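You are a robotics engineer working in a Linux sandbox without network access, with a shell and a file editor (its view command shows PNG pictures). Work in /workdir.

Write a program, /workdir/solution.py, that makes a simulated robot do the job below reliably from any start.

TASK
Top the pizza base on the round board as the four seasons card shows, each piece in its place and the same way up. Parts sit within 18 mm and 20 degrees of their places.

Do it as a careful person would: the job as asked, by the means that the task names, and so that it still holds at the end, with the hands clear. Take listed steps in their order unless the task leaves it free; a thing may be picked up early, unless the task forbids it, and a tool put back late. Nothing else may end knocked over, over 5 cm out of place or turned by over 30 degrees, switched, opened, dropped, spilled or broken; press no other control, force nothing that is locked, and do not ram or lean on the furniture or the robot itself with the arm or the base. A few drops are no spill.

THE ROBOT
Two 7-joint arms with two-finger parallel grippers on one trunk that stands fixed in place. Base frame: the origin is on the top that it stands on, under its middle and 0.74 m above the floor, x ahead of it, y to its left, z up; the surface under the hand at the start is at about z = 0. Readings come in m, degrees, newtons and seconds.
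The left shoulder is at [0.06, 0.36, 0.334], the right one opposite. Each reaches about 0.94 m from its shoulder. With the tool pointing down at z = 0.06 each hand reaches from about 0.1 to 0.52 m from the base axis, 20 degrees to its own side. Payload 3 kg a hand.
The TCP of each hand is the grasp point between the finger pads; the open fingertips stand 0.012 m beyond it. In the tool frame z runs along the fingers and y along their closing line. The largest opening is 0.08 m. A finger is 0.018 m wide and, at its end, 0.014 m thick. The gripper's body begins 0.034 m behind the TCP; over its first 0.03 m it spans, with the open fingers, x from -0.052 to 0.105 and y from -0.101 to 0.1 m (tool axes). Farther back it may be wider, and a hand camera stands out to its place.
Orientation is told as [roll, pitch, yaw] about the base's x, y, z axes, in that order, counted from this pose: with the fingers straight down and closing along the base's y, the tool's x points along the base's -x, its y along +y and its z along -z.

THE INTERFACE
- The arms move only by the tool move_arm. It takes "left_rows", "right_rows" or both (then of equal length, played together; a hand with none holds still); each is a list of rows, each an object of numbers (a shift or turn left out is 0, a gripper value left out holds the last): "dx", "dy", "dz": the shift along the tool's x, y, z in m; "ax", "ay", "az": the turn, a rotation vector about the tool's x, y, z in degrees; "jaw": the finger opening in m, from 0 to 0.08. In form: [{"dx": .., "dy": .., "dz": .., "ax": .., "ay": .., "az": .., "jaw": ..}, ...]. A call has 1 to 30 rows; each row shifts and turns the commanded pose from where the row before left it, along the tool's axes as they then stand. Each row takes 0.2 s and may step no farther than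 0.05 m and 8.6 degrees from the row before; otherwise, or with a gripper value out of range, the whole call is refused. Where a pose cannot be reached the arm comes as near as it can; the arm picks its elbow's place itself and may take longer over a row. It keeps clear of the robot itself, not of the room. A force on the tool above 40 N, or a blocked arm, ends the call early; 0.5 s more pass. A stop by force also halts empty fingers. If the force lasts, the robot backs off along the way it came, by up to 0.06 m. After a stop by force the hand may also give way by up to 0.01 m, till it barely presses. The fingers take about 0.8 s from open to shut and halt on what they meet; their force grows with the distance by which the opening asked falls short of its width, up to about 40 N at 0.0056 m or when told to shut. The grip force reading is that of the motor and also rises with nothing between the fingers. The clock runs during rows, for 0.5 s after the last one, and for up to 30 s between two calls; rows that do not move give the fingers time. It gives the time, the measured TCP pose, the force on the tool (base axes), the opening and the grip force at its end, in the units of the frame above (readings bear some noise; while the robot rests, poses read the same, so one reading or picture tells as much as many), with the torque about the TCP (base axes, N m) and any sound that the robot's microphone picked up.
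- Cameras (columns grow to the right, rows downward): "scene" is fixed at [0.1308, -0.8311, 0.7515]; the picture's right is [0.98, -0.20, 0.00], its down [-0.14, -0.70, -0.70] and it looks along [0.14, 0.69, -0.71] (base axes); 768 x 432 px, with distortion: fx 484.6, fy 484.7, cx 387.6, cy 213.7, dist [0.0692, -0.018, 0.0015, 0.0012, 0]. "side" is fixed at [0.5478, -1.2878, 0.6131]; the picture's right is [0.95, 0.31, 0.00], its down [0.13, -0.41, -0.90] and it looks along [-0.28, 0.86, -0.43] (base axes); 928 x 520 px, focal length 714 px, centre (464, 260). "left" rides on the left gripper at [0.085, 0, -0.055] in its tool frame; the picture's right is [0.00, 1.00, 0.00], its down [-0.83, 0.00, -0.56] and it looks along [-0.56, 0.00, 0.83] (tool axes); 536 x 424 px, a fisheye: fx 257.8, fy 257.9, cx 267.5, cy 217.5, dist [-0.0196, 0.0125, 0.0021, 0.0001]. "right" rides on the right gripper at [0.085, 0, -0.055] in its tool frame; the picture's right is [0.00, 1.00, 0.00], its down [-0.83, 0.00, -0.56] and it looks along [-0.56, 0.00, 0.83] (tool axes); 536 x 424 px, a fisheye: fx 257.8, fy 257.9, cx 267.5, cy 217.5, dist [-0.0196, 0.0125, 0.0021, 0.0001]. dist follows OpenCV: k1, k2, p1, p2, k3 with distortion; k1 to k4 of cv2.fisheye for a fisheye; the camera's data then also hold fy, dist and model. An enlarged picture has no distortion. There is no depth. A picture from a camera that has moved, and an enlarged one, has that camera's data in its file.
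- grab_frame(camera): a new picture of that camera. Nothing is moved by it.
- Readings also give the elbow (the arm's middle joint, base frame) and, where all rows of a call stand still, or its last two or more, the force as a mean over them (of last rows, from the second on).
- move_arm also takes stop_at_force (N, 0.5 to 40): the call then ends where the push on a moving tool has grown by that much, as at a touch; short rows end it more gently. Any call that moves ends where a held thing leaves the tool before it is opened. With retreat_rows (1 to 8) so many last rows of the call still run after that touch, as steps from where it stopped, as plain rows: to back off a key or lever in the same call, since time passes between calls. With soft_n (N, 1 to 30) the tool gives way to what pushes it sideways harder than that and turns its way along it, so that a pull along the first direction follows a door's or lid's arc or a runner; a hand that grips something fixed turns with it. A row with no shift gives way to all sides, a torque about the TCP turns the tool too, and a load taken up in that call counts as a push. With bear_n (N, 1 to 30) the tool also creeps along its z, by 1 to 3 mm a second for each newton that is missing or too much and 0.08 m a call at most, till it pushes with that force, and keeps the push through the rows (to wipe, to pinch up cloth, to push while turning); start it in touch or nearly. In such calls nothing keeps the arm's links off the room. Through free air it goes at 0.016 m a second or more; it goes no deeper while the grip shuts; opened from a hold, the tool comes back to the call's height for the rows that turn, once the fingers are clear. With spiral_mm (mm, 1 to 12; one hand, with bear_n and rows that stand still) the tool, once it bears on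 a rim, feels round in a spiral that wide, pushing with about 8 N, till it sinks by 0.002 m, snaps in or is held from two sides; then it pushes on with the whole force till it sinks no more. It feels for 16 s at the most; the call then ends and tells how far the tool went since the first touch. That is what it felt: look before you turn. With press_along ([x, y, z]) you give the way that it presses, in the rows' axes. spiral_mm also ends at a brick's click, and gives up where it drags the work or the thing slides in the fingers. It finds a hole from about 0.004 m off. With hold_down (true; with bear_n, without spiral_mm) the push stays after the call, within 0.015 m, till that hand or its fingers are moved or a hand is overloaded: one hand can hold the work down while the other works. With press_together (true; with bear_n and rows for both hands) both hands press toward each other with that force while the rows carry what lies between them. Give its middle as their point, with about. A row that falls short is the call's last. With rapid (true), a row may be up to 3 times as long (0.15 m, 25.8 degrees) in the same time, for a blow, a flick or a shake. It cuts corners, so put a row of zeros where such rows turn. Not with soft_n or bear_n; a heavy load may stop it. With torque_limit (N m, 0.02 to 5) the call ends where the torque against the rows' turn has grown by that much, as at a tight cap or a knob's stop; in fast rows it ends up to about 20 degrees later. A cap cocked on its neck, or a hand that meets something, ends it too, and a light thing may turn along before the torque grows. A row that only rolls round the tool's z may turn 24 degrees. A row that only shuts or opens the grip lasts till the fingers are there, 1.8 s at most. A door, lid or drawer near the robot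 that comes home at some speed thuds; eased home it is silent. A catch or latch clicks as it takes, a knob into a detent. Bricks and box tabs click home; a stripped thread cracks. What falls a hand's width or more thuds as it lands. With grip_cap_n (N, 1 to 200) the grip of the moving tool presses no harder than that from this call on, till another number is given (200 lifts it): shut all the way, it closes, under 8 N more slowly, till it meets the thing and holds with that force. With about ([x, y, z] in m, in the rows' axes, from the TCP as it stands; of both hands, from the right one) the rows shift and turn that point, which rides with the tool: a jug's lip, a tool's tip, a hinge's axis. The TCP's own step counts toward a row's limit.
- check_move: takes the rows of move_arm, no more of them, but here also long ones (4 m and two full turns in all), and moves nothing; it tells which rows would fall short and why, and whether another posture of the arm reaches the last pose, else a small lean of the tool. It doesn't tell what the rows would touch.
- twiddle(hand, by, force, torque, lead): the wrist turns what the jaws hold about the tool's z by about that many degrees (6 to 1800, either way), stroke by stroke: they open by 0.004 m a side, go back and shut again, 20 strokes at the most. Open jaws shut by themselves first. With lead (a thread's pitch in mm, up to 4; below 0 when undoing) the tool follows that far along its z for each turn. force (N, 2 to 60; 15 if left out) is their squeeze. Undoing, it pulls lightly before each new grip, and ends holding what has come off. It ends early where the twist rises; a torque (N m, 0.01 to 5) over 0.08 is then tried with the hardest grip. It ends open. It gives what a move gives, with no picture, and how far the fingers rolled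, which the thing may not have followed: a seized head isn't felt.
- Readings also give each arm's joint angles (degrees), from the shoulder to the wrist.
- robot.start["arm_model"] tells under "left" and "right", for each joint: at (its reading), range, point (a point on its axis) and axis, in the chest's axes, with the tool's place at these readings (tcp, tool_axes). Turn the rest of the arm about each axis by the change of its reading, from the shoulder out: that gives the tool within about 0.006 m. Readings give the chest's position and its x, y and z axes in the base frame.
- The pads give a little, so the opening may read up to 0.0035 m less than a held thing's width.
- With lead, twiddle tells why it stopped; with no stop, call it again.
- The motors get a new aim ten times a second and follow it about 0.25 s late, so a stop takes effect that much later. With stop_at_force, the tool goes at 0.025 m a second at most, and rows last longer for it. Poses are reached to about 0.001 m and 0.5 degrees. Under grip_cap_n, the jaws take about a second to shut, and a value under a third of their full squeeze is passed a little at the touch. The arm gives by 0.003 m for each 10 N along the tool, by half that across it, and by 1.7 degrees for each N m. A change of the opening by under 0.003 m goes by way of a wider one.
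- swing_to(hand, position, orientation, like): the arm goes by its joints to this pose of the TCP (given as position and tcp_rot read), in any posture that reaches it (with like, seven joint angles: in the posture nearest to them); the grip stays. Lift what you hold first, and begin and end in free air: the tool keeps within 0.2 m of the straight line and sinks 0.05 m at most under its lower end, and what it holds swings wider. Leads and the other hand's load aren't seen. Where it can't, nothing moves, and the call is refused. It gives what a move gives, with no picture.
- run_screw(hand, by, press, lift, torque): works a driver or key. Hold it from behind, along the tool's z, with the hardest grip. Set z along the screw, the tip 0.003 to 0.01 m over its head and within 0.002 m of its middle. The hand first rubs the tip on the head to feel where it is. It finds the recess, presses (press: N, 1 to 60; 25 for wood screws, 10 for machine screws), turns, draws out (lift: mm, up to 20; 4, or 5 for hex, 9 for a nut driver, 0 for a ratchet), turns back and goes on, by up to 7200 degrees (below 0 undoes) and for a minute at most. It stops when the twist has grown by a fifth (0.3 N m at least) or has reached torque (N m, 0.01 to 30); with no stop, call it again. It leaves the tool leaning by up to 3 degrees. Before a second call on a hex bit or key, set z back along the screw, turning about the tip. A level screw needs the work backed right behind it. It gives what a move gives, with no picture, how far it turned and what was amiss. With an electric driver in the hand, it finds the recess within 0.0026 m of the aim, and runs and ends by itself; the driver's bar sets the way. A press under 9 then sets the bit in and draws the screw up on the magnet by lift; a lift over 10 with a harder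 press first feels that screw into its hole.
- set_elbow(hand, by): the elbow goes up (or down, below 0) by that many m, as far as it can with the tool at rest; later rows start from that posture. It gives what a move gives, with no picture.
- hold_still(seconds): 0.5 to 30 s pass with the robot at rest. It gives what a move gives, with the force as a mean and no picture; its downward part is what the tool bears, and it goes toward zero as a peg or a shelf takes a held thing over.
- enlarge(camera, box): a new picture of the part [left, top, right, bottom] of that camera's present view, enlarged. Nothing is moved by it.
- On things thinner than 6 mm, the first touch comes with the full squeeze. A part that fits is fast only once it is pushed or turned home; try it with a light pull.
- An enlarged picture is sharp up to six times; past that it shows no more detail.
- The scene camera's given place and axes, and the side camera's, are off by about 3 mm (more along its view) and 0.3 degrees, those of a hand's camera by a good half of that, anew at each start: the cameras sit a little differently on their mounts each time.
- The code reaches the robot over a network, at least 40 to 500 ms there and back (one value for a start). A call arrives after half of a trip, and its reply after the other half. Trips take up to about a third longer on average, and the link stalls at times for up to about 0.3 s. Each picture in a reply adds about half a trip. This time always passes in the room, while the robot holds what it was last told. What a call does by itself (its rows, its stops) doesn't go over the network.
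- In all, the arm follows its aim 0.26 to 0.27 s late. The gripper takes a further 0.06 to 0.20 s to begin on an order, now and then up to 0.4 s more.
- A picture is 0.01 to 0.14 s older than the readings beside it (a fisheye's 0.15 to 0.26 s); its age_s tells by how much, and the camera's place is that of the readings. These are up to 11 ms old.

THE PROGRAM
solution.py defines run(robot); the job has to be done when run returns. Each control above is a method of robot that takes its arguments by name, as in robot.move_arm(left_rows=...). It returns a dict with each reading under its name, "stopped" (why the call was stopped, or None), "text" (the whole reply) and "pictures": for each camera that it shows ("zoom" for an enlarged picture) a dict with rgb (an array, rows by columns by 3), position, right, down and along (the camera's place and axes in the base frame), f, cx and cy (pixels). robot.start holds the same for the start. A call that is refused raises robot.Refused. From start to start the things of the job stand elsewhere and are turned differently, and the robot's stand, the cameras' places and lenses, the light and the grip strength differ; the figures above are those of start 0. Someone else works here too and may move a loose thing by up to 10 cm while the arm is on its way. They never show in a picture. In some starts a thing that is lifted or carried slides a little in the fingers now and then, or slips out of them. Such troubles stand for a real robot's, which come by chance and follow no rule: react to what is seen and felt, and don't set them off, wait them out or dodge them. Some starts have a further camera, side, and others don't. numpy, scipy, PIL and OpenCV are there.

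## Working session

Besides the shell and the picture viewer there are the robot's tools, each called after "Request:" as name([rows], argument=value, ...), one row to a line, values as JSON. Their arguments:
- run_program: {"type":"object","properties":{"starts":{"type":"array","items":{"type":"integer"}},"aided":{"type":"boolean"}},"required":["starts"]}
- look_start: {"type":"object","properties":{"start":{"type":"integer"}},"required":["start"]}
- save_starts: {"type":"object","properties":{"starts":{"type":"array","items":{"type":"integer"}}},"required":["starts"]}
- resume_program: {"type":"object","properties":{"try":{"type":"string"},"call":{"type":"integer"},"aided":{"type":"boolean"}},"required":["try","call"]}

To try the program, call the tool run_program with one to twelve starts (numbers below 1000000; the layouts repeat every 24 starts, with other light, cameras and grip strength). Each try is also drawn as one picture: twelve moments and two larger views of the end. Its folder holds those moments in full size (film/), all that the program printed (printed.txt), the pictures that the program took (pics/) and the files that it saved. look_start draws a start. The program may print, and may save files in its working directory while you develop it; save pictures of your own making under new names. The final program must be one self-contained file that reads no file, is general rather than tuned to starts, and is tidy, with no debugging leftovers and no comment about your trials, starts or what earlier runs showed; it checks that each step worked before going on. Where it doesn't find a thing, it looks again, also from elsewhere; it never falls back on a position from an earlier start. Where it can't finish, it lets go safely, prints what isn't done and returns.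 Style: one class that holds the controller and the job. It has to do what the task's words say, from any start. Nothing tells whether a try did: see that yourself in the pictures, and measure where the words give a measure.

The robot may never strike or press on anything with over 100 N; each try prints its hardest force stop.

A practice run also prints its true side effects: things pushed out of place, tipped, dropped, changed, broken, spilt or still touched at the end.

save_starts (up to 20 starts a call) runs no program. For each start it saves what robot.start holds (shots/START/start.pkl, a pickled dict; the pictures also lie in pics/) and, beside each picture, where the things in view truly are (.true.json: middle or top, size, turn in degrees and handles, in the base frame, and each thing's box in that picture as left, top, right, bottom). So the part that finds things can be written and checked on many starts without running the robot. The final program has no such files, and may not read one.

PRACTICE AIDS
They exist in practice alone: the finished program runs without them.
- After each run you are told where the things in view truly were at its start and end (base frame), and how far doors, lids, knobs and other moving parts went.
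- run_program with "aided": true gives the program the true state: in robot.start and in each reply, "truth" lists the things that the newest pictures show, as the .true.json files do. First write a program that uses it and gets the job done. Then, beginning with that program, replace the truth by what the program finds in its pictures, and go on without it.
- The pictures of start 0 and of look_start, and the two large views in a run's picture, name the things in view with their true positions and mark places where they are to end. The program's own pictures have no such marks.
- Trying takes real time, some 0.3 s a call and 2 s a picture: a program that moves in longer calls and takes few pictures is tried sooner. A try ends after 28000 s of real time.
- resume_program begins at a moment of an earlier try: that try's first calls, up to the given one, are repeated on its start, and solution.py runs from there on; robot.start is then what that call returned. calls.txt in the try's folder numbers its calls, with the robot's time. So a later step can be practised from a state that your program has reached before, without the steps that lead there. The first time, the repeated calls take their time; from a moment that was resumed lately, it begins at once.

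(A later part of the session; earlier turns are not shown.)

```bash
cd /workdir && ls && wc -l src/*.py && cat src/a_head.py src/h_job.py
```

```text
__pycache__
pics
runs
shots
solution.py
src
start0
tmp
   90 src/a_head.py
   73 src/b_geom.py
   71 src/c_pizza.py
   85 src/d_card.py
  133 src/e_pieces.py
  122 src/f_motion.py
  113 src/g_plan.py
  396 src/h_job.py
 1083 total
"""Top a pizza base as the card behind it shows.

Lengths are in metres and angles in degrees, in the robot's base frame. A hand's pose is
(x, y, z, yaw, lean), where a positive lean tips the hand's top away from its camera.
"""
from contextlib import suppress
from types import SimpleNamespace as Record

import cv2
import numpy as np
from scipy.optimize import least_squares
from scipy.spatial.transform import Rotation


class PizzaTopper:
    """Reads the card, finds the pizza and the toppings, and lays them one by one."""

    # The toppings in the card's order: half length, half width and height; how far above its foot
    # the fingertips may end, and their squeeze in newtons. Cheese and sausage crush easily.
    KINDS = {
        "mozzarella": Record(long=0.0185, short=0.0185, height=0.013, hold=0.002, squeeze=1),
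        "sausage": Record(long=0.015, short=0.015, height=0.012, hold=0.004, squeeze=3),
        "olive": Record(long=0.0125, short=0.0095, height=0.018, hold=0.0055, squeeze=7),
        "mushroom": Record(long=0.016, short=0.016, height=0.016, hold=0.0055, squeeze=7),
        "tomato": Record(long=0.015, short=0.015, height=0.017, hold=0.003, squeeze=7),
    }

    # How they look from above, by kind and by whether they lie upside down. The outline is that of an
    # ellipsoid with its middle at the height `waist` and the half height `bulge`, and has at least
    # the sharpness `edge`. Redness, yellowness and lightness, less the dough's, are `tones` +- `spread`.
    LOOKS = {
        ("mozzarella", False): Record(waist=0.0095, bulge=0.007, edge=1.55,
                                      tones=(-0.11, -0.21, 0.0), spread=(0.14, 0.15, 0.75)),
        ("sausage", False): Record(waist=0.012, bulge=0.0, edge=2.2,
                                   tones=(0.36, -0.13, -0.45), spread=(0.34, 0.17, 0.7)),
        ("olive", False): Record(waist=0.009, bulge=0.009, edge=2.4,
                                 tones=(0.03, -0.3, -1.45), spread=(0.2, 0.2, 0.7)),
        ("mushroom", False): Record(waist=0.009, bulge=0.011, edge=1.9,
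                                    tones=(0.06, -0.07, -0.5), spread=(0.18, 0.2, 0.85)),
        ("mushroom", True): Record(waist=0.009, bulge=0.011, edge=1.8,
                                   tones=(0.05, -0.01, -0.35), spread=(0.18, 0.19, 0.8)),
        ("tomato", False): Record(waist=0.005, bulge=0.011, edge=2.2,
                                  tones=(0.83, 0.37, -0.6), spread=(0.3, 0.35, 0.75)),
        ("tomato", True): Record(waist=0.016, bulge=0.0, edge=2.1,
                                 tones=(0.6, 0.28, -0.4), spread=(0.55, 0.6, 0.8)),
    }

    # The pizza on its board, and the trays.
    SAUCE_RADIUS, RIM_FOOT, RIM_RADIUS, BOARD_RADIUS = 0.114, 0.112, 0.140, 0.150
    STRIP_HALF_WIDTH = 0.004
    TRAY_HALF_SIZE = (0.134, 0.068)
    TRAY_Z, BOARD_Z, SAUCE_Z, STRIP_Z, RIM_Z = 0.008, 0.012, 0.020, 0.0255, 0.0315

    # The hand: fingertips beyond the TCP, a finger's section, and points as ahead, left and up from the TCP.
    TIP, FINGER_WIDTH, FINGER_THICKNESS = 0.012, 0.018, 0.014
    CAMERA = np.array([-0.085, 0.0, 0.055])
    BODY = np.array([(x, y, z) for x, z in ((-0.024, 0.034), (0.024, 0.034), (0.035, 0.1))
                     for y in (-0.102, -0.05, 0.05, 0.102)]
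                    + [(x, y, 0.042) for x in (-0.105, -0.07, 0.052) for y in (-0.02, 0.02)] + [(0.06, 0, 0.26)])
    # The arm: the wrist's axis lies this far behind the TCP and this far to the shoulder's side.
    WRIST_BACK, WRIST_ASIDE = 0.207, 0.088
    FOLDED, STRETCHED = 0.222, 0.69       # the comfortable range from shoulder to wrist
    SHOULDERS = {"left": np.array([0.06, 0.36, 0.334]), "right": np.array([0.06, -0.36, 0.334])}
    SIDES, OTHER = {"left": 1, "right": -1}, {"left": "right", "right": "left"}
    # The robot's own uprights, the two arm bases and the stand between them: x, y, radius.
    UPRIGHTS = np.array([(0.06, 0.36, 0.075), (0.06, -0.36, 0.075), (0.03, 0.0, 0.06)])

    CARRY_Z, CLOSE_LOOK_Z, WIDE_LOOK_Z, PARK_Z = 0.072, 0.11, 0.20, 0.27
    # The task allows 18 mm and 20 degrees; a piece that uses more than a share of that is laid again.
    ALLOWED_SHIFT, ALLOWED_TURN, GOOD_SHARE = 0.018, 20, 0.55
    TRIES_PER_PLACE = 10

    class Setback(Exception):
        """A step did not work; the job can go on after a new look."""

    def __init__(self, robot):
        self.robot = robot
        self.state = robot.start
        self.aim = {hand: self.measured_pose(hand) for hand in self.SHOULDERS}
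        self.pizza = None       # its middle, and the direction of the strip that points to the card
        self.card = None        # a point on its face, and the face's normal
        self.trays = {}         # by the hand on whose side each lies
        self.places = []
        self.pieces = []
        self.grips = []         # where and how the fingers have been already
        self.dough = {}         # its tones, as each hand's camera shows them
        self.hand = "left"      # the one at work
        self.held = None        # the plan of the piece in the fingers
        self.inspected = False

    # ------------------------------------------------------------------ looking

    def snap(self, hand):
        picture = dict(self.robot.grab_frame(camera=hand)["pictures"][hand], hand=hand)
        picture["between_fingers"] = 0.0 if self.carries(hand) else max(self.gap(hand) / 0.22 - 0.02, 0.01)
        return picture

    def view_pose(self, hand, xy, z, yaw, lean=None):
        """A pose from which the hand's camera has this spot in the middle of its clear view."""
        for tilt in range(0, 40, 5) if lean is None else [lean]:
            camera = self.on_hand(np.array([0, 0, z, 0, tilt]), self.CAMERA)
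            ahead = camera[0] + (camera[2] - self.SAUCE_Z) * np.tan(np.radians(22 - tilt))
            pose = np.array([*(xy - self.turn(yaw) @ (ahead, 0)), z, yaw, tilt])
            for _ in range(15):
                if self.body_room(pose) < 0.02:
                    pose[0] += 0.01 * np.sign(0.35 - pose[0])
            if self.stretch(hand, pose) > self.FOLDED or abs(yaw - self.bearing(hand, pose)) > 65:
                break
        return pose

    def view(self, xy, z, yaw=0.0):
        """Bring the working hand's camera over a spot and take a picture."""
        hand = self.hand
        if self.held:
            self.travel(hand, self.view_pose(hand, xy, z, yaw, self.held.lean), rest=2)
        else:
            self.travel(hand, self.view_pose(hand, xy, z, yaw), rest=2, jaw=0.06)
        return self.snap(hand)

    def look(self, xy, z, yaw=0.0):
        """Note where the pieces round a spot are. True if the pizza was seen where it belongs."""
        picture = self.view(xy, z, yaw)
        seen = self.note_pizza(picture, self.fit_cross(picture, self.pizza))
        self.note_pieces(picture)
        return seen

    def look_closely(self, piece, yaw):
        """Look at a piece from close by, from a second side if need be. False if it is not there."""
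        spot = 0.6 * piece.xy + 0.4 * self.pizza.xy if self.on_pizza(piece) else piece.xy
        bearing = self.bearing(self.hand, spot)
        yaw = np.clip(yaw, bearing - 60, bearing + 60)
        for turn in (0, 40 if yaw < bearing else -40):
            piece.missed = max(piece.missed, 0.5)
            self.look(spot, self.CLOSE_LOOK_Z, yaw + turn)
            if not piece.missed:
                return True
        self.forget(piece)
        return False

    def note_pizza(self, picture, pizza):
        """Take over a well-founded pose of the pizza; what lies on it goes along."""
        if pizza and pizza.support >= 40:
            for piece in filter(self.on_pizza, self.pieces):
                piece.xy = pizza.xy + self.turn(pizza.angle - self.pizza.angle) @ (piece.xy - self.pizza.xy)
            self.pizza = pizza
            self.dough[picture["hand"]] = pizza.dough
        return pizza is not None

    def note_pieces(self, picture):
        """Bring the list of pieces up to date. One that is missing from two pictures is forgotten."""
        shown = self.spot_pieces(picture)
        known, self.pieces = self.pieces, []
        for found in shown:
            near = [piece for piece in known if np.linalg.norm(piece.xy - found.xy) < 0.014]
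            known = [piece for piece in known if not any(piece is other for other in near)]
            piece = next((piece for piece in near if piece.kind == found.kind), found)
            vars(piece).update(vars(found), flipped=(piece.flipped + found.flipped) / 2, tries=piece.tries)
            self.pieces.append(piece)
        for piece in known:
            piece.missed += self.in_plain_view(picture, piece)
        self.pieces += [piece for piece in known if piece.missed < 2]

    def forget(self, piece):
        self.pieces = [other for other in self.pieces if other is not piece]

    def find_pizza(self):
        """Find the pizza with the left hand's camera, where it is expected or else anywhere."""
        for picture in self.robot.start["pictures"].values():
            self.pizza = self.pizza or self.spot_pizza(picture)
        self.work_with("left")
        spots = [np.array([0.35, y]) for y in (-0.15, 0.0, 0.15)]
        for spot in [self.pizza.xy] * bool(self.pizza) + spots:
            picture = self.view(spot, self.WIDE_LOOK_Z)
            pizza = self.spot_pizza(picture)
            if pizza and np.linalg.norm(pizza.xy - spot) > 0.04:
                picture = self.view(pizza.xy, self.WIDE_LOOK_Z)
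                pizza = self.fit_cross(picture, pizza)
            if pizza and pizza.support >= 40:
                self.note_pizza(picture, pizza)
                return
        raise self.Setback("the pizza base was not found")

    def read_card(self):
        """Read the places off the card. Two views must agree; they also tell where the card stands."""
        readings = []
        for ahead, left, z in ((0.08, 0.09, 0.32), (0.08, -0.04, 0.31), (0.05, 0.03, 0.35),
                               (0.03, -0.09, 0.33), (0.03, 0.16, 0.33), (0.0, 0.0, 0.3)):
            self.travel("left", np.array([*(self.pizza.xy + (ahead, left)), z, 0, -36]), rest=2, jaw=0.08)
            picture = self.snap("left")
            sight = self.spot_drawing(picture)
            if sight is None:
                continue
            marks = self.read_drawing(picture, sight)
            for other, other_sight, other_marks in readings:
                if self.same_reading(marks, other_marks):
                    origins = [picture["position"], other["position"]]
                    right, left, top, bottom = (
                        self.nearest_point(origins, [sight(end), other_sight(end)])
                        for end in np.array([(1, 0), (-1, 0), (0, 1), (0, -1)]))
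                    normal = np.cross(right - left, top - bottom)
                    self.card = Record(point=(top + bottom) / 2, normal=normal / np.linalg.norm(normal))
                    self.places = [Record(tries=0, laid=0, **vars(mark)) for mark in marks]
                    return
            readings.append((picture, sight, marks))
        raise self.Setback("the card could not be read")

    def survey(self, hand):
        """Look over the pizza and over the tray on this hand's side."""
        self.work_with(hand)
        self.look(self.pizza.xy, self.WIDE_LOOK_Z)
        pictures = [self.view(self.pizza.xy + (ahead, 0.26 * self.SIDES[hand]), self.WIDE_LOOK_Z)
                    for ahead in (0.03, -0.07)]
        if trays := [tray for tray in map(self.spot_tray, pictures) if tray]:
            self.trays[hand] = max(trays, key=lambda tray: tray.support)
        for picture in pictures:
            self.note_pieces(picture)

    def search(self, kind):
        """Look everywhere, from above and then from nearer by, till a spare piece of this kind shows."""
        hands = (self.hand, self.OTHER[self.hand])
        for hand in hands:
            self.survey(hand)
            if self.spare_pieces(kind):
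                return True
        for hand in hands[::-1]:
            self.work_with(hand)
            for aside in (0.04, 0.18, 0.32):
                for ahead in (-0.12, 0.0, 0.11):
                    with suppress(self.Setback):
                        self.look(self.pizza.xy + (ahead, aside * self.SIDES[hand]), 0.15, -20 * self.SIDES[hand])
                    if self.spare_pieces(kind):
                        return True
        return False

    def inspect(self):
        """Go over the topped pizza quarter by quarter."""
        self.inspected = True
        self.work_with("left")
        for corner in ((1, 1), (1, -1), (-1, -1), (-1, 1)):
            self.look(self.pizza.xy + 0.04 * np.array(corner), self.CLOSE_LOOK_Z + 0.02)
        for piece in [piece for piece in self.pieces if piece.missed and self.on_pizza(piece)]:
            self.look_closely(piece, -30.0)

    # ------------------------------------------------------------------ handling a piece

    def shut(self, plan):
        """Close on a piece. A touch that leaves it loose is repeated; a harder squeeze could crush it."""
        for again in range(8):
            if again:
                self.move(plan.hand, [], jaw=plan.opening)
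            self.move(plan.hand, [], jaw=0.0, grip_cap_n=self.KINDS[plan.piece.kind].squeeze)
            dent = plan.width - self.gap(plan.hand)
            if self.grip_force(plan.hand) > (0.9 if dent > 0.002 else 1.5) or dent > 0.005:
                break
        return self.feels_piece(plan)

    def take(self, plan):
        """Pick a piece up, after a last look at it from just above."""
        hand, piece = plan.hand, plan.piece
        top = piece.floor + self.KINDS[piece.kind].height
        stubborn = piece.tries > 3

        def pose(tips_z):
            return self.grip_pose(plan.origin, tips_z, plan.take_yaw, plan.lean)

        self.grips.append(Record(hand=hand, xy=plan.origin, yaw=plan.take_yaw))
        self.travel(hand, pose(top + 0.018), jaw=plan.opening, grip_cap_n=200, rest=2)
        piece.missed = 0.5
        self.note_pieces(self.snap(hand))
        if (piece.missed or np.linalg.norm(piece.xy - plan.origin) > 0.009) and not stubborn:
            raise self.Setback(f"the {piece.kind} is no longer under the hand")
        self.inspected = False
        self.move(hand, [pose(plan.take_z)], step=0.003, stop_at_force=3)
        too_low = pose(plan.take_z)[2] - self.state[hand + "_position"][2]
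        if too_low < -0.004:
            raise self.Setback(f"the fingers met something above the {piece.kind}")
        if too_low > 0.0007:
            self.move(hand, [self.lifted(self.pose(hand), too_low)])
        if not self.shut(plan) or (abs(self.gap(hand) - plan.width) > 0.0065 and not stubborn):
            self.move(hand, [], jaw=plan.opening)
            raise self.Setback(f"the fingers did not close well on the {piece.kind}")
        self.held = plan
        self.forget(piece)

    def lower(self, pose):
        """Sink with the held piece to a pose or till it touches; gives how far above the pose that was."""
        hand = self.held.hand
        self.travel(hand, self.lifted(pose, 0.02))
        if not self.move(hand, [pose], step=0.003, stop_at_force=2.5) and "left the tool" in str(self.state["stopped"]):
            self.move(hand, [pose], step=0.003, stop_at_force=2.5)
        return self.state[hand + "_position"][2] - pose[2]

    def let_go(self):
        """Open just wide enough, so that the neighbours stay put, and rise clear."""
        plan, self.held = self.held, None
        self.move(plan.hand, [], jaw=max(self.gap(plan.hand), plan.width) + 0.004)
        self.move(plan.hand, [self.lifted(self.pose(plan.hand), 0.022)], step=0.008)

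    def lay(self, place):
        """Lay the held piece on its place, if that is still there and free, and look at the result."""
        plan = self.held
        spot = 0.4 * self.place_xy(place) + 0.6 * self.pizza.xy
        if not any(self.look(spot, z, plan.lay_yaw) for z in (self.CARRY_Z, self.CLOSE_LOOK_Z + 0.02)):
            self.put_back()
            self.find_pizza()
            return
        goal = self.place_xy(place)
        self.grips.append(Record(hand=plan.hand, xy=goal, yaw=plan.lay_yaw))
        if self.blocked(place) or self.lower(self.grip_pose(goal, plan.lay_z, plan.lay_yaw, plan.lean)) > 0.0095:
            raise self.Setback(f"something is in the way of the {place.kind}")
        self.let_go()
        place.laid += 1
        piece = Record(kind=place.kind, xy=goal, angle=self.place_angle(place), floor=self.SAUCE_Z,
                       flipped=0.0, missed=0, tries=0)
        self.pieces.append(piece)
        self.look_closely(piece, plan.lay_yaw)

    def put_back(self):
        plan = self.held
        with suppress(self.Setback):
            self.lower(self.grip_pose(plan.origin, plan.take_z + 0.001, plan.take_yaw, plan.lean))
        self.let_go()
        self.look(plan.origin, self.WIDE_LOOK_Z)

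    def turn_over(self, taker):
        """Pass the held piece to the other hand, nose to nose, which turns it upside down."""
        giver = self.held
        right = giver if giver.hand == "right" else taker
        middle = np.array([0.34, -0.04, 0.18 + self.WRIST_BACK * np.sin(np.radians(right.lean))])

        def ready(plan):
            return np.array([*(middle + (0.04, 0.2 * self.SIDES[plan.hand], 0.02)), 0, plan.lean])

        def facing(plan, back=0.0):
            tips = plan.hold - self.KINDS[plan.piece.kind].height / 2 + back
            ahead, _, up = self.grip_pose(np.zeros(2), tips, 0, plan.lean)[:3]
            if plan is right:
                return np.array([*(middle - (0, up, ahead)), -90, 90 + plan.lean, 0])
            return np.array([*(middle + (ahead, up, 0)), -plan.lean, 0, -90])

        self.travel(giver.hand, ready(giver))
        self.travel(taker.hand, ready(taker), jaw=taker.width + 0.022, grip_cap_n=200)
        passed = (self.move(giver.hand, [facing(giver)], step=0.025) and self.feels_piece(giver)
                  and self.move(taker.hand, [facing(taker, 0.05)])
                  and self.move(taker.hand, [facing(taker)], step=0.005, stop_at_force=3) and self.shut(taker))
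        self.held, empty = (taker, giver) if passed else (giver, taker)
        self.move(empty.hand, [], jaw=empty.width + 0.022)
        if np.linalg.norm(self.aim[empty.hand][0] - middle) < 0.04:
            self.move(empty.hand, [facing(empty, 0.05)], step=0.02)
        self.move(empty.hand, [ready(empty)])
        self.work_with(self.held.hand)
        self.go(self.hand, lambda: [ready(self.held)])
        if not passed:
            raise self.Setback(f"the {giver.piece.kind} could not be turned over")

    # ------------------------------------------------------------------ the job

    def place_xy(self, place):
        return self.pizza.xy + self.turn(self.pizza.angle) @ place.spot * self.SAUCE_RADIUS

    def place_angle(self, place):
        return place.angle + self.pizza.angle

    def on_pizza(self, piece):
        return np.linalg.norm(piece.xy - self.pizza.xy) < self.RIM_RADIUS

    def fills(self, piece, place, share=None):
        """Whether a piece lies in this place. The demand eases a little each time it is laid again."""
        share = share or min(self.GOOD_SHARE + 0.08 * max(place.laid - 1, 0), 0.85)
        shape = self.KINDS[piece.kind]
        turned = abs(self.wrap(piece.angle - self.place_angle(place))) if shape.long > shape.short else 0
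        return (piece.kind == place.kind and piece.flipped < 0.4 and turned < share * self.ALLOWED_TURN
                and np.linalg.norm(piece.xy - self.place_xy(place)) < share * self.ALLOWED_SHIFT)

    def open_places(self, share=None):
        return [place for place in self.places if not any(self.fills(piece, place, share) for piece in self.pieces)]

    def spare_pieces(self, kind):
        return [piece for piece in self.pieces
                if piece.kind == kind and not any(self.fills(piece, place) for place in self.places)]

    def blocked(self, place, mover=None):
        return any(self.distance_to(piece, self.place_xy(place)) < self.KINDS[place.kind].short - 0.004
                   for piece in self.pieces if piece is not mover and not piece.missed)

    def next_transfer(self):
        """The piece and the place to do next; the piece is None if there is none to be seen.
        Kinds go in the card's order. Strays on the pizza come first, and the middle of a row
        before its ends, which leaves the fingers the most room."""
        order = list(self.KINDS)

        def rank(piece, place):
            way = np.linalg.norm(piece.xy - self.place_xy(place)) if piece else 1.0
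            return (self.blocked(place, piece), order.index(place.kind), piece is None,
                    piece and (piece.missed >= 1, piece.tries // 2, way > 0.025, not self.on_pizza(piece)),
                    round(np.ptp(np.abs(place.spot)), 1) > 0.2, way)

        pairs = [(piece, place) for place in self.open_places() if place.tries < self.TRIES_PER_PLACE
                 for piece in self.spare_pieces(place.kind) or [None]]
        return min(pairs, key=lambda pair: rank(*pair), default=None)

    def best_plan(self, piece, place):
        """How to take a piece: to its place, or only as far as the other hand if it is upside down."""
        aside = piece.xy[1] - self.pizza.xy[1]
        goal = (piece.xy, piece.angle) if piece.flipped >= 0.4 else (self.place_xy(place), self.place_angle(place))
        plans = [self.plan_transfer(hand, piece, *goal) for hand, side in self.SIDES.items() if aside * side > -0.15]
        plan = min(plans, key=lambda plan: plan.cost + (plan.hand != self.hand))
        if plan.cost == np.inf:
            raise self.Setback(f"the {piece.kind} lies out of reach")
        return plan

    def transfer(self, piece, place):
        piece.tries += 1
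        plan = self.best_plan(piece, place)
        self.work_with(plan.hand)
        if not self.look_closely(piece, plan.take_yaw):
            raise self.Setback(f"the {piece.kind} is not where it was seen")
        if self.fills(piece, place):
            return
        flipped = piece.flipped >= 0.4
        plan = self.best_plan(piece, place)
        self.work_with(plan.hand)
        self.take(plan)
        if flipped:
            goal = self.place_xy(place)
            upright = Record(kind=piece.kind, xy=goal, angle=0.0, floor=self.SAUCE_Z)
            taker = self.plan_transfer(self.OTHER[plan.hand], upright, goal, 0.0)
            if taker.cost == np.inf:
                raise self.Setback(f"the other hand cannot lay the {piece.kind}")
            self.turn_over(taker)
        self.lay(place)

    def recover(self):
        """After a setback: put down what is still held, and see where things are now."""
        spot = self.pose(self.hand)[:2]
        if self.held and self.feels_piece(self.held):
            self.put_back()
            return
        if self.held:
            spot, self.held = (spot + self.held.origin) / 2, None
        self.move(self.hand, [self.lifted(self.pose(self.hand), 0.025)], step=0.01)
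        self.look(spot, self.WIDE_LOOK_Z)

    def top_pizza(self):
        self.find_pizza()
        self.read_card()
        for hand in self.SIDES:
            self.survey(hand)
        while (pair := self.next_transfer()) or not self.inspected:
            try:
                if pair is None:
                    self.inspect()
                    continue
                piece, place = pair
                place.tries += 1
                if piece:
                    self.transfer(piece, place)
                elif not self.search(place.kind):
                    place.tries += self.TRIES_PER_PLACE // 2
            except self.Setback as setback:
                print(f"Setback: {setback}.")
                with suppress(self.Setback):
                    self.recover()

    def run(self):
        try:
            self.top_pizza()
        except (self.Setback, self.robot.Refused) as trouble:
            print(f"Cannot go on: {trouble}.")
        with suppress(self.Setback, self.robot.Refused):
            if self.held:
                self.put_back()
        for hand in (self.hand, self.OTHER[self.hand]):
            with suppress(self.Setback, self.robot.Refused):
                self.park(hand)
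        missing = [place.kind for place in self.open_places(share=1.0)]
        if not self.places:
            print("Not done: no topping was laid.")
        elif missing:
            print(f"Not done: places still lack {', '.join(missing)}.")
        else:
            print(f"All {len(self.places)} pieces lie in their places.")


def run(robot):
    PizzaTopper(robot).run()
```

```bash
cd /workdir && cat src/f_motion.py src/g_plan.py; cat tmp/build.sh
```

```text
    # ------------------------------------------------------------------ moving

    def measured_pose(self, hand):
        roll, pitch, yaw = self.state[hand + "_tcp_rot"]
        return np.array(self.state[hand + "_position"], float), self.tool_axes(yaw, pitch, roll)

    def pose(self, hand):
        """The commanded pose, with the yaw counted within half a turn of the arm's bearing."""
        position, axes = self.aim[hand]
        ahead, bearing = -axes[:, 0], self.bearing(hand, position)
        yaw = bearing + self.wrap(np.degrees(np.arctan2(ahead[1], ahead[0])) - bearing, 360)
        return np.array([*position, yaw, -np.degrees(np.arcsin(ahead[2]))])

    def bearing(self, hand, point):
        dx, dy = point[:2] - self.SHOULDERS[hand][:2]
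        return np.degrees(np.arctan2(dy, dx))

    def gap(self, hand):
        return self.state[hand + "_finger_gap"]

    def carries(self, hand):
        return self.held is not None and self.held.hand == hand

    def grip_force(self, hand):
        return self.state[hand + "_grip_force"]

    def feels_piece(self, plan):
        """A very light hold does not show in the force, so the opening counts as well."""
        gap = self.gap(plan.hand)
        return gap > 0.006 and (gap > plan.width - 0.007 or self.grip_force(plan.hand) > 0.9)

    def rows(self, hand, poses, step, turn_step):
        """Rows that lead straight through these poses, and where each row ends."""
        position, axes = self.aim[hand]
        rows, ends = [], []
        for pose in poses:
            shift = pose[:3] - position
            turn = Rotation.from_matrix(axes.T @ self.tool_axes(*pose[3:])).as_rotvec(degrees=True)
            count = int(np.ceil(max(np.linalg.norm(shift) / step, np.linalg.norm(turn) / turn_step) - 1e-3))
            for _ in range(count):
                rows.append(dict(zip(("dx", "dy", "dz", "ax", "ay", "az"),
                                     (np.r_[axes.T @ shift, turn] / count).tolist())))
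                position = position + shift / count
                axes = axes @ Rotation.from_rotvec(turn / count, degrees=True).as_matrix()
                ends.append((position, axes))
        return (rows, ends) if rows else ([{"dz": 0.0}], [self.aim[hand]])

    def move(self, hand, poses, step=0.04, jaw=None, rest=0, **options):
        """Go through these poses and rest for some rows. False if the hand was stopped or fell short."""
        rows, ends = self.rows(hand, poses, step, 8)
        rows, ends = rows + [{"dz": 0.0}] * rest, ends + ends[-1:] * rest
        if jaw is not None:
            rows[0]["jaw"] = float(np.clip(jaw, 0, 0.08))
        for first in range(0, len(rows), 30):
            self.state = self.robot.move_arm(**{hand + "_rows": rows[first:first + 30]}, **options)
            self.aim[hand] = ends[first:first + 30][-1]
            if self.state["stopped"] or np.linalg.norm(self.measured_pose(hand)[0] - self.aim[hand][0]) > 0.012:
                self.aim[hand] = self.measured_pose(hand)
                return False
        return True

    @staticmethod
    def lifted(pose, rise):
        return pose + (0, 0, rise, 0, 0)

    def stretch(self, hand, pose):
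        """The distance from shoulder to wrist that this pose asks for."""
        up = -self.tool_axes(*pose[3:])[:, 2]
        span = pose[:3] + self.WRIST_BACK * up - self.SHOULDERS[hand]
        return np.hypot(span @ up, np.linalg.norm(np.cross(span, up)) - self.WRIST_ASIDE)

    def eased(self, hand, pose):
        """The pose with as much more lean as the arm needs so near its own base."""
        pose = np.array(pose, float)
        while (self.stretch(hand, pose) < self.FOLDED and pose[4] < 38
               and abs(pose[3] - self.bearing(hand, pose)) < 65):
            pose[4] += 2
        return pose

    def route(self, hand, start, goal):
        """Poses that rise, cross over and sink to the goal. Where the straight way would brush
        the card or the robot's uprights, the hand turns over the middle of the table."""
        level = max(min(start[2], goal[2]), self.CARRY_Z)
        corners = [self.lifted(pose, max(level - pose[2], 0)) for pose in (start, goal)]
        room = [self.body_room(pose) for pose in np.linspace(*corners, 12)]
        if min(room) < min(0.02, room[0], room[-1]) - 0.002:
            corners[1:1] = [np.r_[np.clip(pose[0], 0.28, 0.42), pose[1:]] for pose in corners]
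        poses = [corners[0]]
        for a, b in zip(corners, corners[1:]):
            count = int(max(np.linalg.norm((b - a)[:3]) / 0.12, abs(b - a)[3] / 90)) + 1
            poses += list(np.linspace(a, b, count + 1)[1:])
        if not self.carries(hand):
            poses = [self.eased(hand, pose) for pose in poses[:-1]] + poses[-1:]
        return poses + [goal]

    def go(self, hand, way, **options):
        """Follow the poses that `way` gives, and make sure that a carried piece came along."""
        for _ in range(3):
            arrived = self.move(hand, way(), step=0.025 if self.carries(hand) else 0.04, **options)
            if self.carries(hand) and not self.feels_piece(self.held):
                raise self.Setback(f"the {self.held.piece.kind} slipped from the fingers")
            if arrived:
                return
            # The arm may only have lagged, and a piece that shifts between the pads can be reported as lost.
            if self.state["stopped"] and "left the tool" not in self.state["stopped"]:
                break
        raise self.Setback(f"the {hand} hand did not get there: {self.state['stopped'] or 'out of reach'}")

    def travel(self, hand, goal, **options):
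        self.go(hand, lambda: self.route(hand, self.pose(hand), goal), **options)

    def park(self, hand):
        goal = np.array([0.33, self.SHOULDERS[hand][1], self.PARK_Z, 0, 0])
        if self.pizza:
            goal[1] = self.pizza.xy[1] + 0.39 * self.SIDES[hand]
        if np.linalg.norm(self.aim[hand][0] - goal[:3]) > 0.02:
            self.travel(hand, self.eased(hand, goal), jaw=0.06)

    def work_with(self, hand):
        self.park(self.OTHER[hand])
        self.hand = hand

    # ------------------------------------------------------------------ planning a grip

    def on_hand(self, pose, points):
        """Points given as ahead, left and up from the TCP, in the base frame."""
        return pose[:3] + points * (-1, 1, -1) @ self.tool_axes(*pose[3:]).T

    def body_room(self, pose):
        """How far the gripper's body stays from the card's plane and the robot's uprights."""
        body = self.on_hand(pose, self.BODY)
        room = (np.linalg.norm(body[:, None, :2] - self.UPRIGHTS[:, :2], axis=-1) - self.UPRIGHTS[:, 2]).min()
        return min(room, ((body - self.card.point) @ self.card.normal).min()) if self.card else room

    def relief(self, points):
        """The height of the table, the trays, the board or the bare pizza under these points."""
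        ground = np.zeros(points.shape[:-1])
        for tray in self.trays.values():
            ground[(np.abs((points - tray.xy) @ self.turn(tray.angle)) < self.TRAY_HALF_SIZE).all(-1)] = self.TRAY_Z
        local = (points - self.pizza.xy) @ self.turn(self.pizza.angle)
        radius = np.linalg.norm(local, axis=-1)
        height = np.where(np.abs(local).min(-1) < self.STRIP_HALF_WIDTH, self.STRIP_Z, self.SAUCE_Z)
        height = np.maximum(height, np.minimum(self.SAUCE_Z + 1.1 * (radius - self.RIM_FOOT), self.RIM_Z))
        return np.select([radius < self.RIM_RADIUS, radius < self.BOARD_RADIUS], [height, self.BOARD_Z], ground)

    def floor_under(self, xy):
        """The height on which most of a piece at this spot rests."""
        return float(np.median(self.relief(xy + self.grid((-0.008, 0.009), (-0.008, 0.009), 0.008))))

    def distance_to(self, piece, points):
        """How far these points lie outside a piece's outline."""
        shape = self.KINDS[piece.kind]
        local = np.abs((points - piece.xy) @ self.turn(piece.angle))
        local[..., 0] = np.maximum(local[..., 0] - (shape.long - shape.short), 0)
        return np.linalg.norm(local, axis=-1) - shape.short

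    def grip_pose(self, xy, tips_z, yaw, lean):
        """The pose that has the fingertips' lowest edge at a height, with the pads round a spot."""
        sine, cosine = np.sin(np.radians(lean)), np.cos(np.radians(lean))
        half = self.FINGER_WIDTH / 2
        ahead = self.TIP * sine - 0.7 * half * min(2 * sine, 1)
        return np.array([*(xy + self.turn(yaw) @ (ahead, 0)), tips_z + self.TIP * cosine + half * sine, yaw, lean])

    def finger_prints(self, pose, width, opening, margin=0.0):
        """Points of the fingertips' undersides as they open from a width."""
        ahead = np.linspace(-1, 1, 5) * self.FINGER_WIDTH / 2
        side = np.linspace(width / 2, opening / 2 + self.FINGER_THICKNESS + margin, 6)
        points = np.stack(np.meshgrid(ahead, np.r_[side, -side], -self.TIP), -1).reshape(-1, 3)
        prints = self.on_hand(pose, points)
        prints[:, :2] += np.sign(points[:, :1]) * margin * self.turn(pose[3])[:, 0]
        return prints

    def rate_grip(self, hand, xy, floor, yaw, lean, width, opening, others):
        """The cost of having the fingers round a spot in this way, and how high above the floor
        the fingertips have to stay there."""
        pose = self.grip_pose(xy, floor, yaw, lean)
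        away = abs(yaw - self.bearing(hand, xy))
        stretch = self.stretch(hand, np.r_[pose[:2], self.CARRY_Z, yaw, lean])
        if away > 105 or not self.FOLDED - 0.035 < stretch < self.STRETCHED or (room := self.body_room(pose)) < 0.004:
            return np.inf, 0.0
        prints = [self.finger_prints(pose, width, opening, margin) for margin in (0.0, 0.0015, 0.003)]
        rises = [max((self.relief(p[:, :2]) - p[:, 2]).max(), 0) for p in prints]
        free = min((self.distance_to(other, prints[0][:, :2]).min() for other in others), default=1.0)
        # Other people's things stand beyond the trays.
        spread = np.abs(self.on_hand(pose, self.BODY)[:, 1] - self.pizza.xy[1]).max()
        repeats = sum(grip.hand == hand and abs(grip.yaw - yaw) < 25 and np.linalg.norm(grip.xy - xy) < 0.012
                      for grip in self.grips)
        # A tightly folded arm has no room for a wrist that is turned far aside.
        cramp = max(self.FOLDED + 0.04 * min(away / 80, 1) ** 2 - stretch, 0)
        cost = (max(0.005 - free, 0) * 700 + max(-free, 0) * 3000 + np.mean(rises) * 400
                + max(0.025 - room, 0) * 200 + max(spread - 0.40, 0) * 60 + cramp * 100
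                + (max(away - 70, 0) / 30) ** 2 + abs(yaw) / 150 + 1.5 * repeats)
        return cost, rises[1]

    def plan_transfer(self, hand, piece, goal, goal_angle):
        """Choose the hand's lean, its yaw for taking and for laying a piece, and the grip's height."""
        shape = self.KINDS[piece.kind]
        goal_floor = self.floor_under(goal)

        def best(xy, floor, yaws, lean, width, slacks):
            near = [p for p in self.pieces if p is not piece and np.linalg.norm(p.xy - xy) < 0.075]
            options = []
            for slack, extra in slacks:
                for yaw in yaws:
                    cost, rise = self.rate_grip(hand, xy, floor, yaw, lean, width, width + slack, near)
                    options.append((cost + extra, rise, yaw, width + slack))
            return min(options)

        if shape.long == shape.short:
            every = np.arange(-180, 180, 4.0)
            grips = [(0.0, 2 * shape.short, every, every)]
        else:
            halves = np.array([-360, -180, 0, 180])
            grips = [(penalty, 2 * radius, piece.angle + across + halves, goal_angle + across + halves)
                     for penalty, radius, across in ((0.0, shape.short, 0), (2.0, shape.long, 90))]
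        plan = Record(cost=np.inf, hand=hand)
        for lean in range(0, 40, 6):
            for penalty, width, take_yaws, lay_yaws in grips:
                penalty += lean / 12 + (lean / 30) ** 4
                if penalty >= plan.cost:
                    continue
                take_cost, take_rise, take_yaw, opening = best(
                    piece.xy, piece.floor, take_yaws, lean, width, [(0.014, 0), (0.007, 2)])
                if take_cost >= plan.cost:
                    continue
                lay_cost, lay_rise, lay_yaw, _ = best(goal, goal_floor, lay_yaws, lean, width, [(0.004, 0)])
                cost = penalty + take_cost + lay_cost
                if cost < plan.cost:
                    hold = max(take_rise + 0.0005, min(lay_rise + 0.0005, shape.hold - lean * 0.0001), 0.002)
                    plan = Record(cost=cost, hand=hand, piece=piece, lean=lean, width=width, opening=opening,
                                  hold=hold, origin=piece.xy, take_yaw=take_yaw, take_z=piece.floor + hold,
                                  lay_yaw=lay_yaw, lay_z=goal_floor + max(hold, lay_rise) + 0.0005)
        return plan


cd /workdir && cat src/[a-h]_*.py tmp/dev_log.py tmp/dev_truth.py $@ > solution.py && python3 -m py_compile solution.py
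```

```bash
cd /workdir && cat src/b_geom.py src/c_pizza.py src/d_card.py
```

```text
    # ------------------------------------------------------------------ geometry

    @staticmethod
    def turn(angle):
        c, s = np.cos(np.radians(angle)), np.sin(np.radians(angle))
        return np.array([[c, -s], [s, c]])

    @staticmethod
    def wrap(angle, period=180):
        return (angle + period / 2) % period - period / 2

    @staticmethod
    def at_height(xy, z):
        xy = np.asarray(xy, float)
        return np.concatenate([xy, np.broadcast_to(z, xy.shape[:-1])[..., None]], -1)

    @staticmethod
    def tool_axes(yaw, pitch=0.0, roll=0.0):
        turned = Rotation.from_euler("xyz", [roll, pitch, yaw], degrees=True)
        return turned.as_matrix() @ np.diag([-1.0, 1.0, -1.0])

    @staticmethod
    def camera_axes(picture):
        return np.array([picture["right"], picture["down"], picture["along"]], float)

    def project(self, picture, points):
        """The pixels of these points, and whether each is in clear view."""
        x, y, z = np.moveaxis((points - picture["position"]) @ self.camera_axes(picture).T, -1, 0)
        seen = z > 0.01
        z = np.maximum(z, 0.01)
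        a, b = x / z, y / z
        k = picture.get("dist")
        if picture.get("model") == "fisheye":
            r = np.hypot(a, b) + 1e-9
            t = np.arctan(r)
            between = picture.get("between_fingers", 0.0)
            seen &= (t < 1.05) & (b < np.where(np.abs(a) < between, 0.5, 0.22 if between else 0.1))
            scale = t * np.polyval([k[3], k[2], k[1], k[0], 1], t * t) / r
            a, b = a * scale, b * scale
        elif k is not None:
            r2 = a * a + b * b
            seen &= r2 < 1.5
            scale = np.polyval([k[4], k[1], k[0], 1], r2)
            a, b = (a * scale + 2 * k[2] * a * b + k[3] * (r2 + 2 * a * a),
                    b * scale + 2 * k[3] * a * b + k[2] * (r2 + 2 * b * b))
        u, v = picture["f"] * a + picture["cx"], picture.get("fy", picture["f"]) * b + picture["cy"]
        rows, columns = picture["rgb"].shape[:2]
        seen &= (u >= 1) & (u < columns - 2) & (v >= 1) & (v < rows - 2)
        return u.astype(np.float32), v.astype(np.float32), seen

    def sample(self, picture, points):
        """The colours at a two-dimensional array of points, and whether each is in view."""
        u, v, seen = self.project(picture, points)
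        colours = cv2.remap(picture["rgb"].astype(np.float32), u, v, cv2.INTER_LINEAR,
                            borderMode=cv2.BORDER_REPLICATE)
        return colours, seen

    @staticmethod
    def grid(x_range, y_range, step):
        return np.stack(np.meshgrid(np.arange(*x_range, step), np.arange(*y_range, step), indexing="ij"), -1)

    @staticmethod
    def tones(colours):
        """Redness, yellowness and lightness, as logarithms, so that shade changes only the last."""
        r, g, b = np.moveaxis(np.log(colours + 8.0), -1, 0)
        return np.stack([r - g, g - b, (r + g) / 2], -1)

    @staticmethod
    def nearest_point(origins, directions):
        """Where these rays come closest to each other."""
        across = [np.eye(3) - np.outer(d, d) / (d @ d) for d in directions]
        return np.linalg.solve(sum(across), sum(m @ o for m, o in zip(across, origins)))

    # ------------------------------------------------------------------ seeing the pizza and the trays

    def spot_pizza(self, picture):
        """Search a whole picture for a red disc with a pale rim and a cross of dough."""
        step = 0.004
        ground = self.grid((0.0, 0.72), (-0.8, 0.8), step)
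        colours, seen = self.sample(picture, self.at_height(ground, self.SAUCE_Z))
        red = ((self.tones(colours)[..., 0] > 0.45) & seen).astype(np.float32)
        radius = np.linalg.norm(self.grid((-0.14, 0.142), (-0.14, 0.142), step), axis=-1)
        disc, ring = radius < 0.108, (radius > 0.122) & (radius < 0.14)
        fit = cv2.filter2D(red, -1, (disc / disc.sum() - ring / ring.sum()).astype(np.float32),
                           borderType=cv2.BORDER_CONSTANT)
        for _ in range(3):
            best = np.unravel_index(fit.argmax(), fit.shape)
            if fit[best] < 0.3:
                break
            for angle in sorted(range(-40, 50, 10), key=abs):
                pizza = self.fit_cross(picture, Record(xy=ground[best], angle=angle))
                if pizza and pizza.support >= 32 and np.linalg.norm(pizza.xy - ground[best]) < 0.02:
                    return pizza
            fit[np.linalg.norm(ground - ground[best], axis=-1) < 0.1] = 0
        return None

    def fit_cross(self, picture, guess):
        """Refine the pizza's pose on its dough strips; None if they are not near the guess."""
        xy, angle = np.array(guess.xy, float), float(guess.angle)
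        along = np.tile(np.r_[-0.102:-0.011:0.005, 0.012:0.103:0.005], 2)
        across = np.arange(-0.020, 0.0201, 0.0005)
        flank = 14
        second = np.arange(len(along)) >= len(along) // 2
        for tolerance in (0.006, 0.003, 0.002):
            ahead, left = self.turn(angle).T
            way = np.where(second[:, None], left, ahead)
            side = np.where(second[:, None], -ahead, left)
            points = xy + (along[:, None] * way)[:, None] + across[:, None] * side[:, None]
            colours, seen = self.sample(picture, self.at_height(points, self.STRIP_Z - 0.002))
            redness = cv2.blur(self.tones(colours)[..., 0], (7, 1))
            before, middle, after = redness[:, :-2 * flank], redness[:, flank:-flank], redness[:, 2 * flank:]
            ridge = np.minimum(before, after) - middle
            ridge[(middle > 0.55) | ~seen[:, :-2 * flank] | ~seen[:, 2 * flank:]] = 0
            found = ridge.max(1) > 0.15
            weight = np.maximum(ridge - 0.6 * ridge.max(1, keepdims=True), 0) + 1e-9
            offset = weight @ across[flank:-flank] / weight.sum(1)
            if min(found[second].sum(), found[~second].sum()) < 6:
                return None
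            model = np.c_[side, along][found]
            fit = least_squares(lambda p: model @ p - offset[found], np.zeros(3), jac=lambda p: model,
                                loss="cauchy", f_scale=tolerance / 2)
            xy, angle = xy + fit.x[:2], angle + np.degrees(fit.x[2])
            found[found] = np.abs(fit.fun) < tolerance
        if min(found[second].sum(), found[~second].sum()) < 6:
            return None
        dough = self.tones(colours)[np.arange(len(along)), flank + ridge.argmax(1)]
        return Record(xy=xy, angle=angle, support=int(found.sum()), dough=np.median(dough[found], axis=0))

    def spot_tray(self, picture):
        """Search a picture for a rectangle of a tray's size that is lighter than what is round it."""
        step = 0.002
        ground = picture["position"][:2] + self.grid((-0.1, 0.36), (-0.2, 0.2), step)
        colours, seen = self.sample(picture, self.at_height(ground, self.TRAY_Z))
        lightness = self.tones(colours)[..., 2]
        inflow = -sum(np.gradient(np.clip(np.gradient(lightness, axis=k), -0.12, 0.12) * seen, axis=k) for k in (0, 1))
        around = self.grid((-0.152, 0.153), (-0.152, 0.153), step)
        tray = Record(support=0.0)
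        for angle in range(-44, 45, 2):
            inside = np.float32((np.abs(around @ self.turn(angle)) < self.TRAY_HALF_SIZE).all(-1))
            fit = cv2.filter2D(np.float32(inflow), -1, inside, borderType=cv2.BORDER_CONSTANT)
            if fit.max() > tray.support:
                tray = Record(xy=ground[np.unravel_index(fit.argmax(), fit.shape)], angle=angle, support=fit.max())
        return tray if tray.support > 20 else None

    # ------------------------------------------------------------------ seeing the card

    def spot_drawing(self, picture):
        """Find the card's pizza drawing. Gives a function from the drawing's coordinates
        (right and up, in radii of its sauce) to the directions in which they are seen."""
        step = 1 / 300
        plane = self.grid((-1.1, 0.4), (-1.2, 1.2), step)[..., ::-1]
        axes = self.camera_axes(picture)
        colours, seen = self.sample(picture, picture["position"] + self.at_height(plane, 1.0) @ axes)
        red = ((self.tones(colours)[..., 0] > 0.55) & seen).astype(np.uint8)
        count, discs, stats, _ = cv2.connectedComponentsWithStats(
            cv2.morphologyEx(red, cv2.MORPH_CLOSE, np.ones((17, 17), np.uint8)))
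        for label in 1 + np.argsort(-stats[1:, cv2.CC_STAT_AREA])[:3]:
            outlines = cv2.findContours(red * (discs == label), cv2.RETR_EXTERNAL, cv2.CHAIN_APPROX_NONE)[0]
            quarters = [o[:, 0] for o in sorted(outlines, key=cv2.contourArea)[-4:] if cv2.contourArea(o) > 1200]
            if len(quarters) < 4:
                continue
            quarters = [plane[q[:, 1], q[:, 0]] for q in quarters]
            middles = np.array([q.mean(0) for q in quarters])
            sight = self.at_height(middles.mean(0), 1.0) @ axes
            if sight[2] < 0:
                landing = picture["position"] + sight * (self.SAUCE_Z - picture["position"][2]) / sight[2]
                if np.linalg.norm(landing[:2] - self.pizza.xy) < self.SAUCE_RADIUS:
                    continue
            # The hand camera shows the card upside down.
            signs = np.sign(middles - middles.mean(0)) * (-1, 1)
            if len({tuple(s) for s in signs}) < 4:
                continue
            first = cv2.getPerspectiveTransform(np.float32(middles), np.float32(signs * 0.44))
            outline = self.at_height(np.concatenate(quarters), 1.0)

            def misfit(p):
                mapped = outline @ np.append(p, 1).reshape(3, 3).T
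                mapped = mapped[:, :2] / mapped[:, 2:]
                return np.minimum(1 - np.linalg.norm(mapped, axis=1), np.abs(mapped).min(1) - 0.035)

            fit = least_squares(misfit, first.ravel()[:8], loss="soft_l1", f_scale=0.01)
            if np.mean(np.abs(fit.fun) < 0.025) > 0.85:
                back = np.linalg.inv(np.append(fit.x, 1).reshape(3, 3))
                return lambda points: self.at_height(points, 1.0) @ back.T @ axes
        return None

    def read_drawing(self, picture, sight):
        """The toppings drawn on the card: kind, place (up and left, in radii) and direction."""
        step = 0.01
        sheet = self.grid((-1.0, 1.001), (-1.0, 1.001), step)
        directions = sight(sheet)
        directions /= np.linalg.norm(directions, axis=-1, keepdims=True)
        colours, seen = self.sample(picture, picture["position"] + directions)
        inside = (np.linalg.norm(sheet, axis=-1) < 0.96) & (np.abs(sheet).min(-1) > 0.07)
        if not seen[inside].all():
            return []
        tones = self.tones(colours)
        sauce = np.median(tones[inside], axis=0)
        drawn = (np.linalg.norm((tones - sauce)[..., :2], axis=-1) > 0.33 * sauce[0]) & inside
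        drawn = cv2.morphologyEx(drawn.astype(np.uint8), cv2.MORPH_OPEN, np.ones((7, 7), np.uint8))
        count, labels = cv2.connectedComponents(drawn)
        marks = []
        for label in range(1, count):
            points, shade = sheet[labels == label], tones[labels == label]
            size = np.sqrt(len(points) / np.pi) * step
            if size < 0.06:
                continue
            middle = points.mean(0)
            radius = np.linalg.norm(points - middle, axis=1) / size
            redness, yellowness, lightness = np.median(shade[radius < 0.7], axis=0) - (0, sauce[1], sauce[2])
            ringed = shade[radius < 0.25, 2].mean() - shade[(radius > 0.4) & (radius < 0.6), 2].mean()
            if yellowness > 0.35 and redness > 0.45 * sauce[0]:
                kind = "tomato"
            elif ringed > 0.3:
                kind = "mushroom"
            elif lightness < -0.1:
                kind = "olive"
            else:
                kind = "sausage" if redness > 0.25 * sauce[0] else "mozzarella"
            right, up = np.linalg.eigh(np.cov(points.T))[1][:, 1]
            marks.append(Record(kind=kind, spot=np.array([middle[1], -middle[0]]),
                                angle=np.degrees(np.arctan2(-right, up))))
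        return marks

    @staticmethod
    def same_reading(first, second):
        return 0 < len(first) == len(second) and all(
            any(a.kind == b.kind and np.linalg.norm(a.spot - b.spot) < 0.04 for b in second) for a in first)
```

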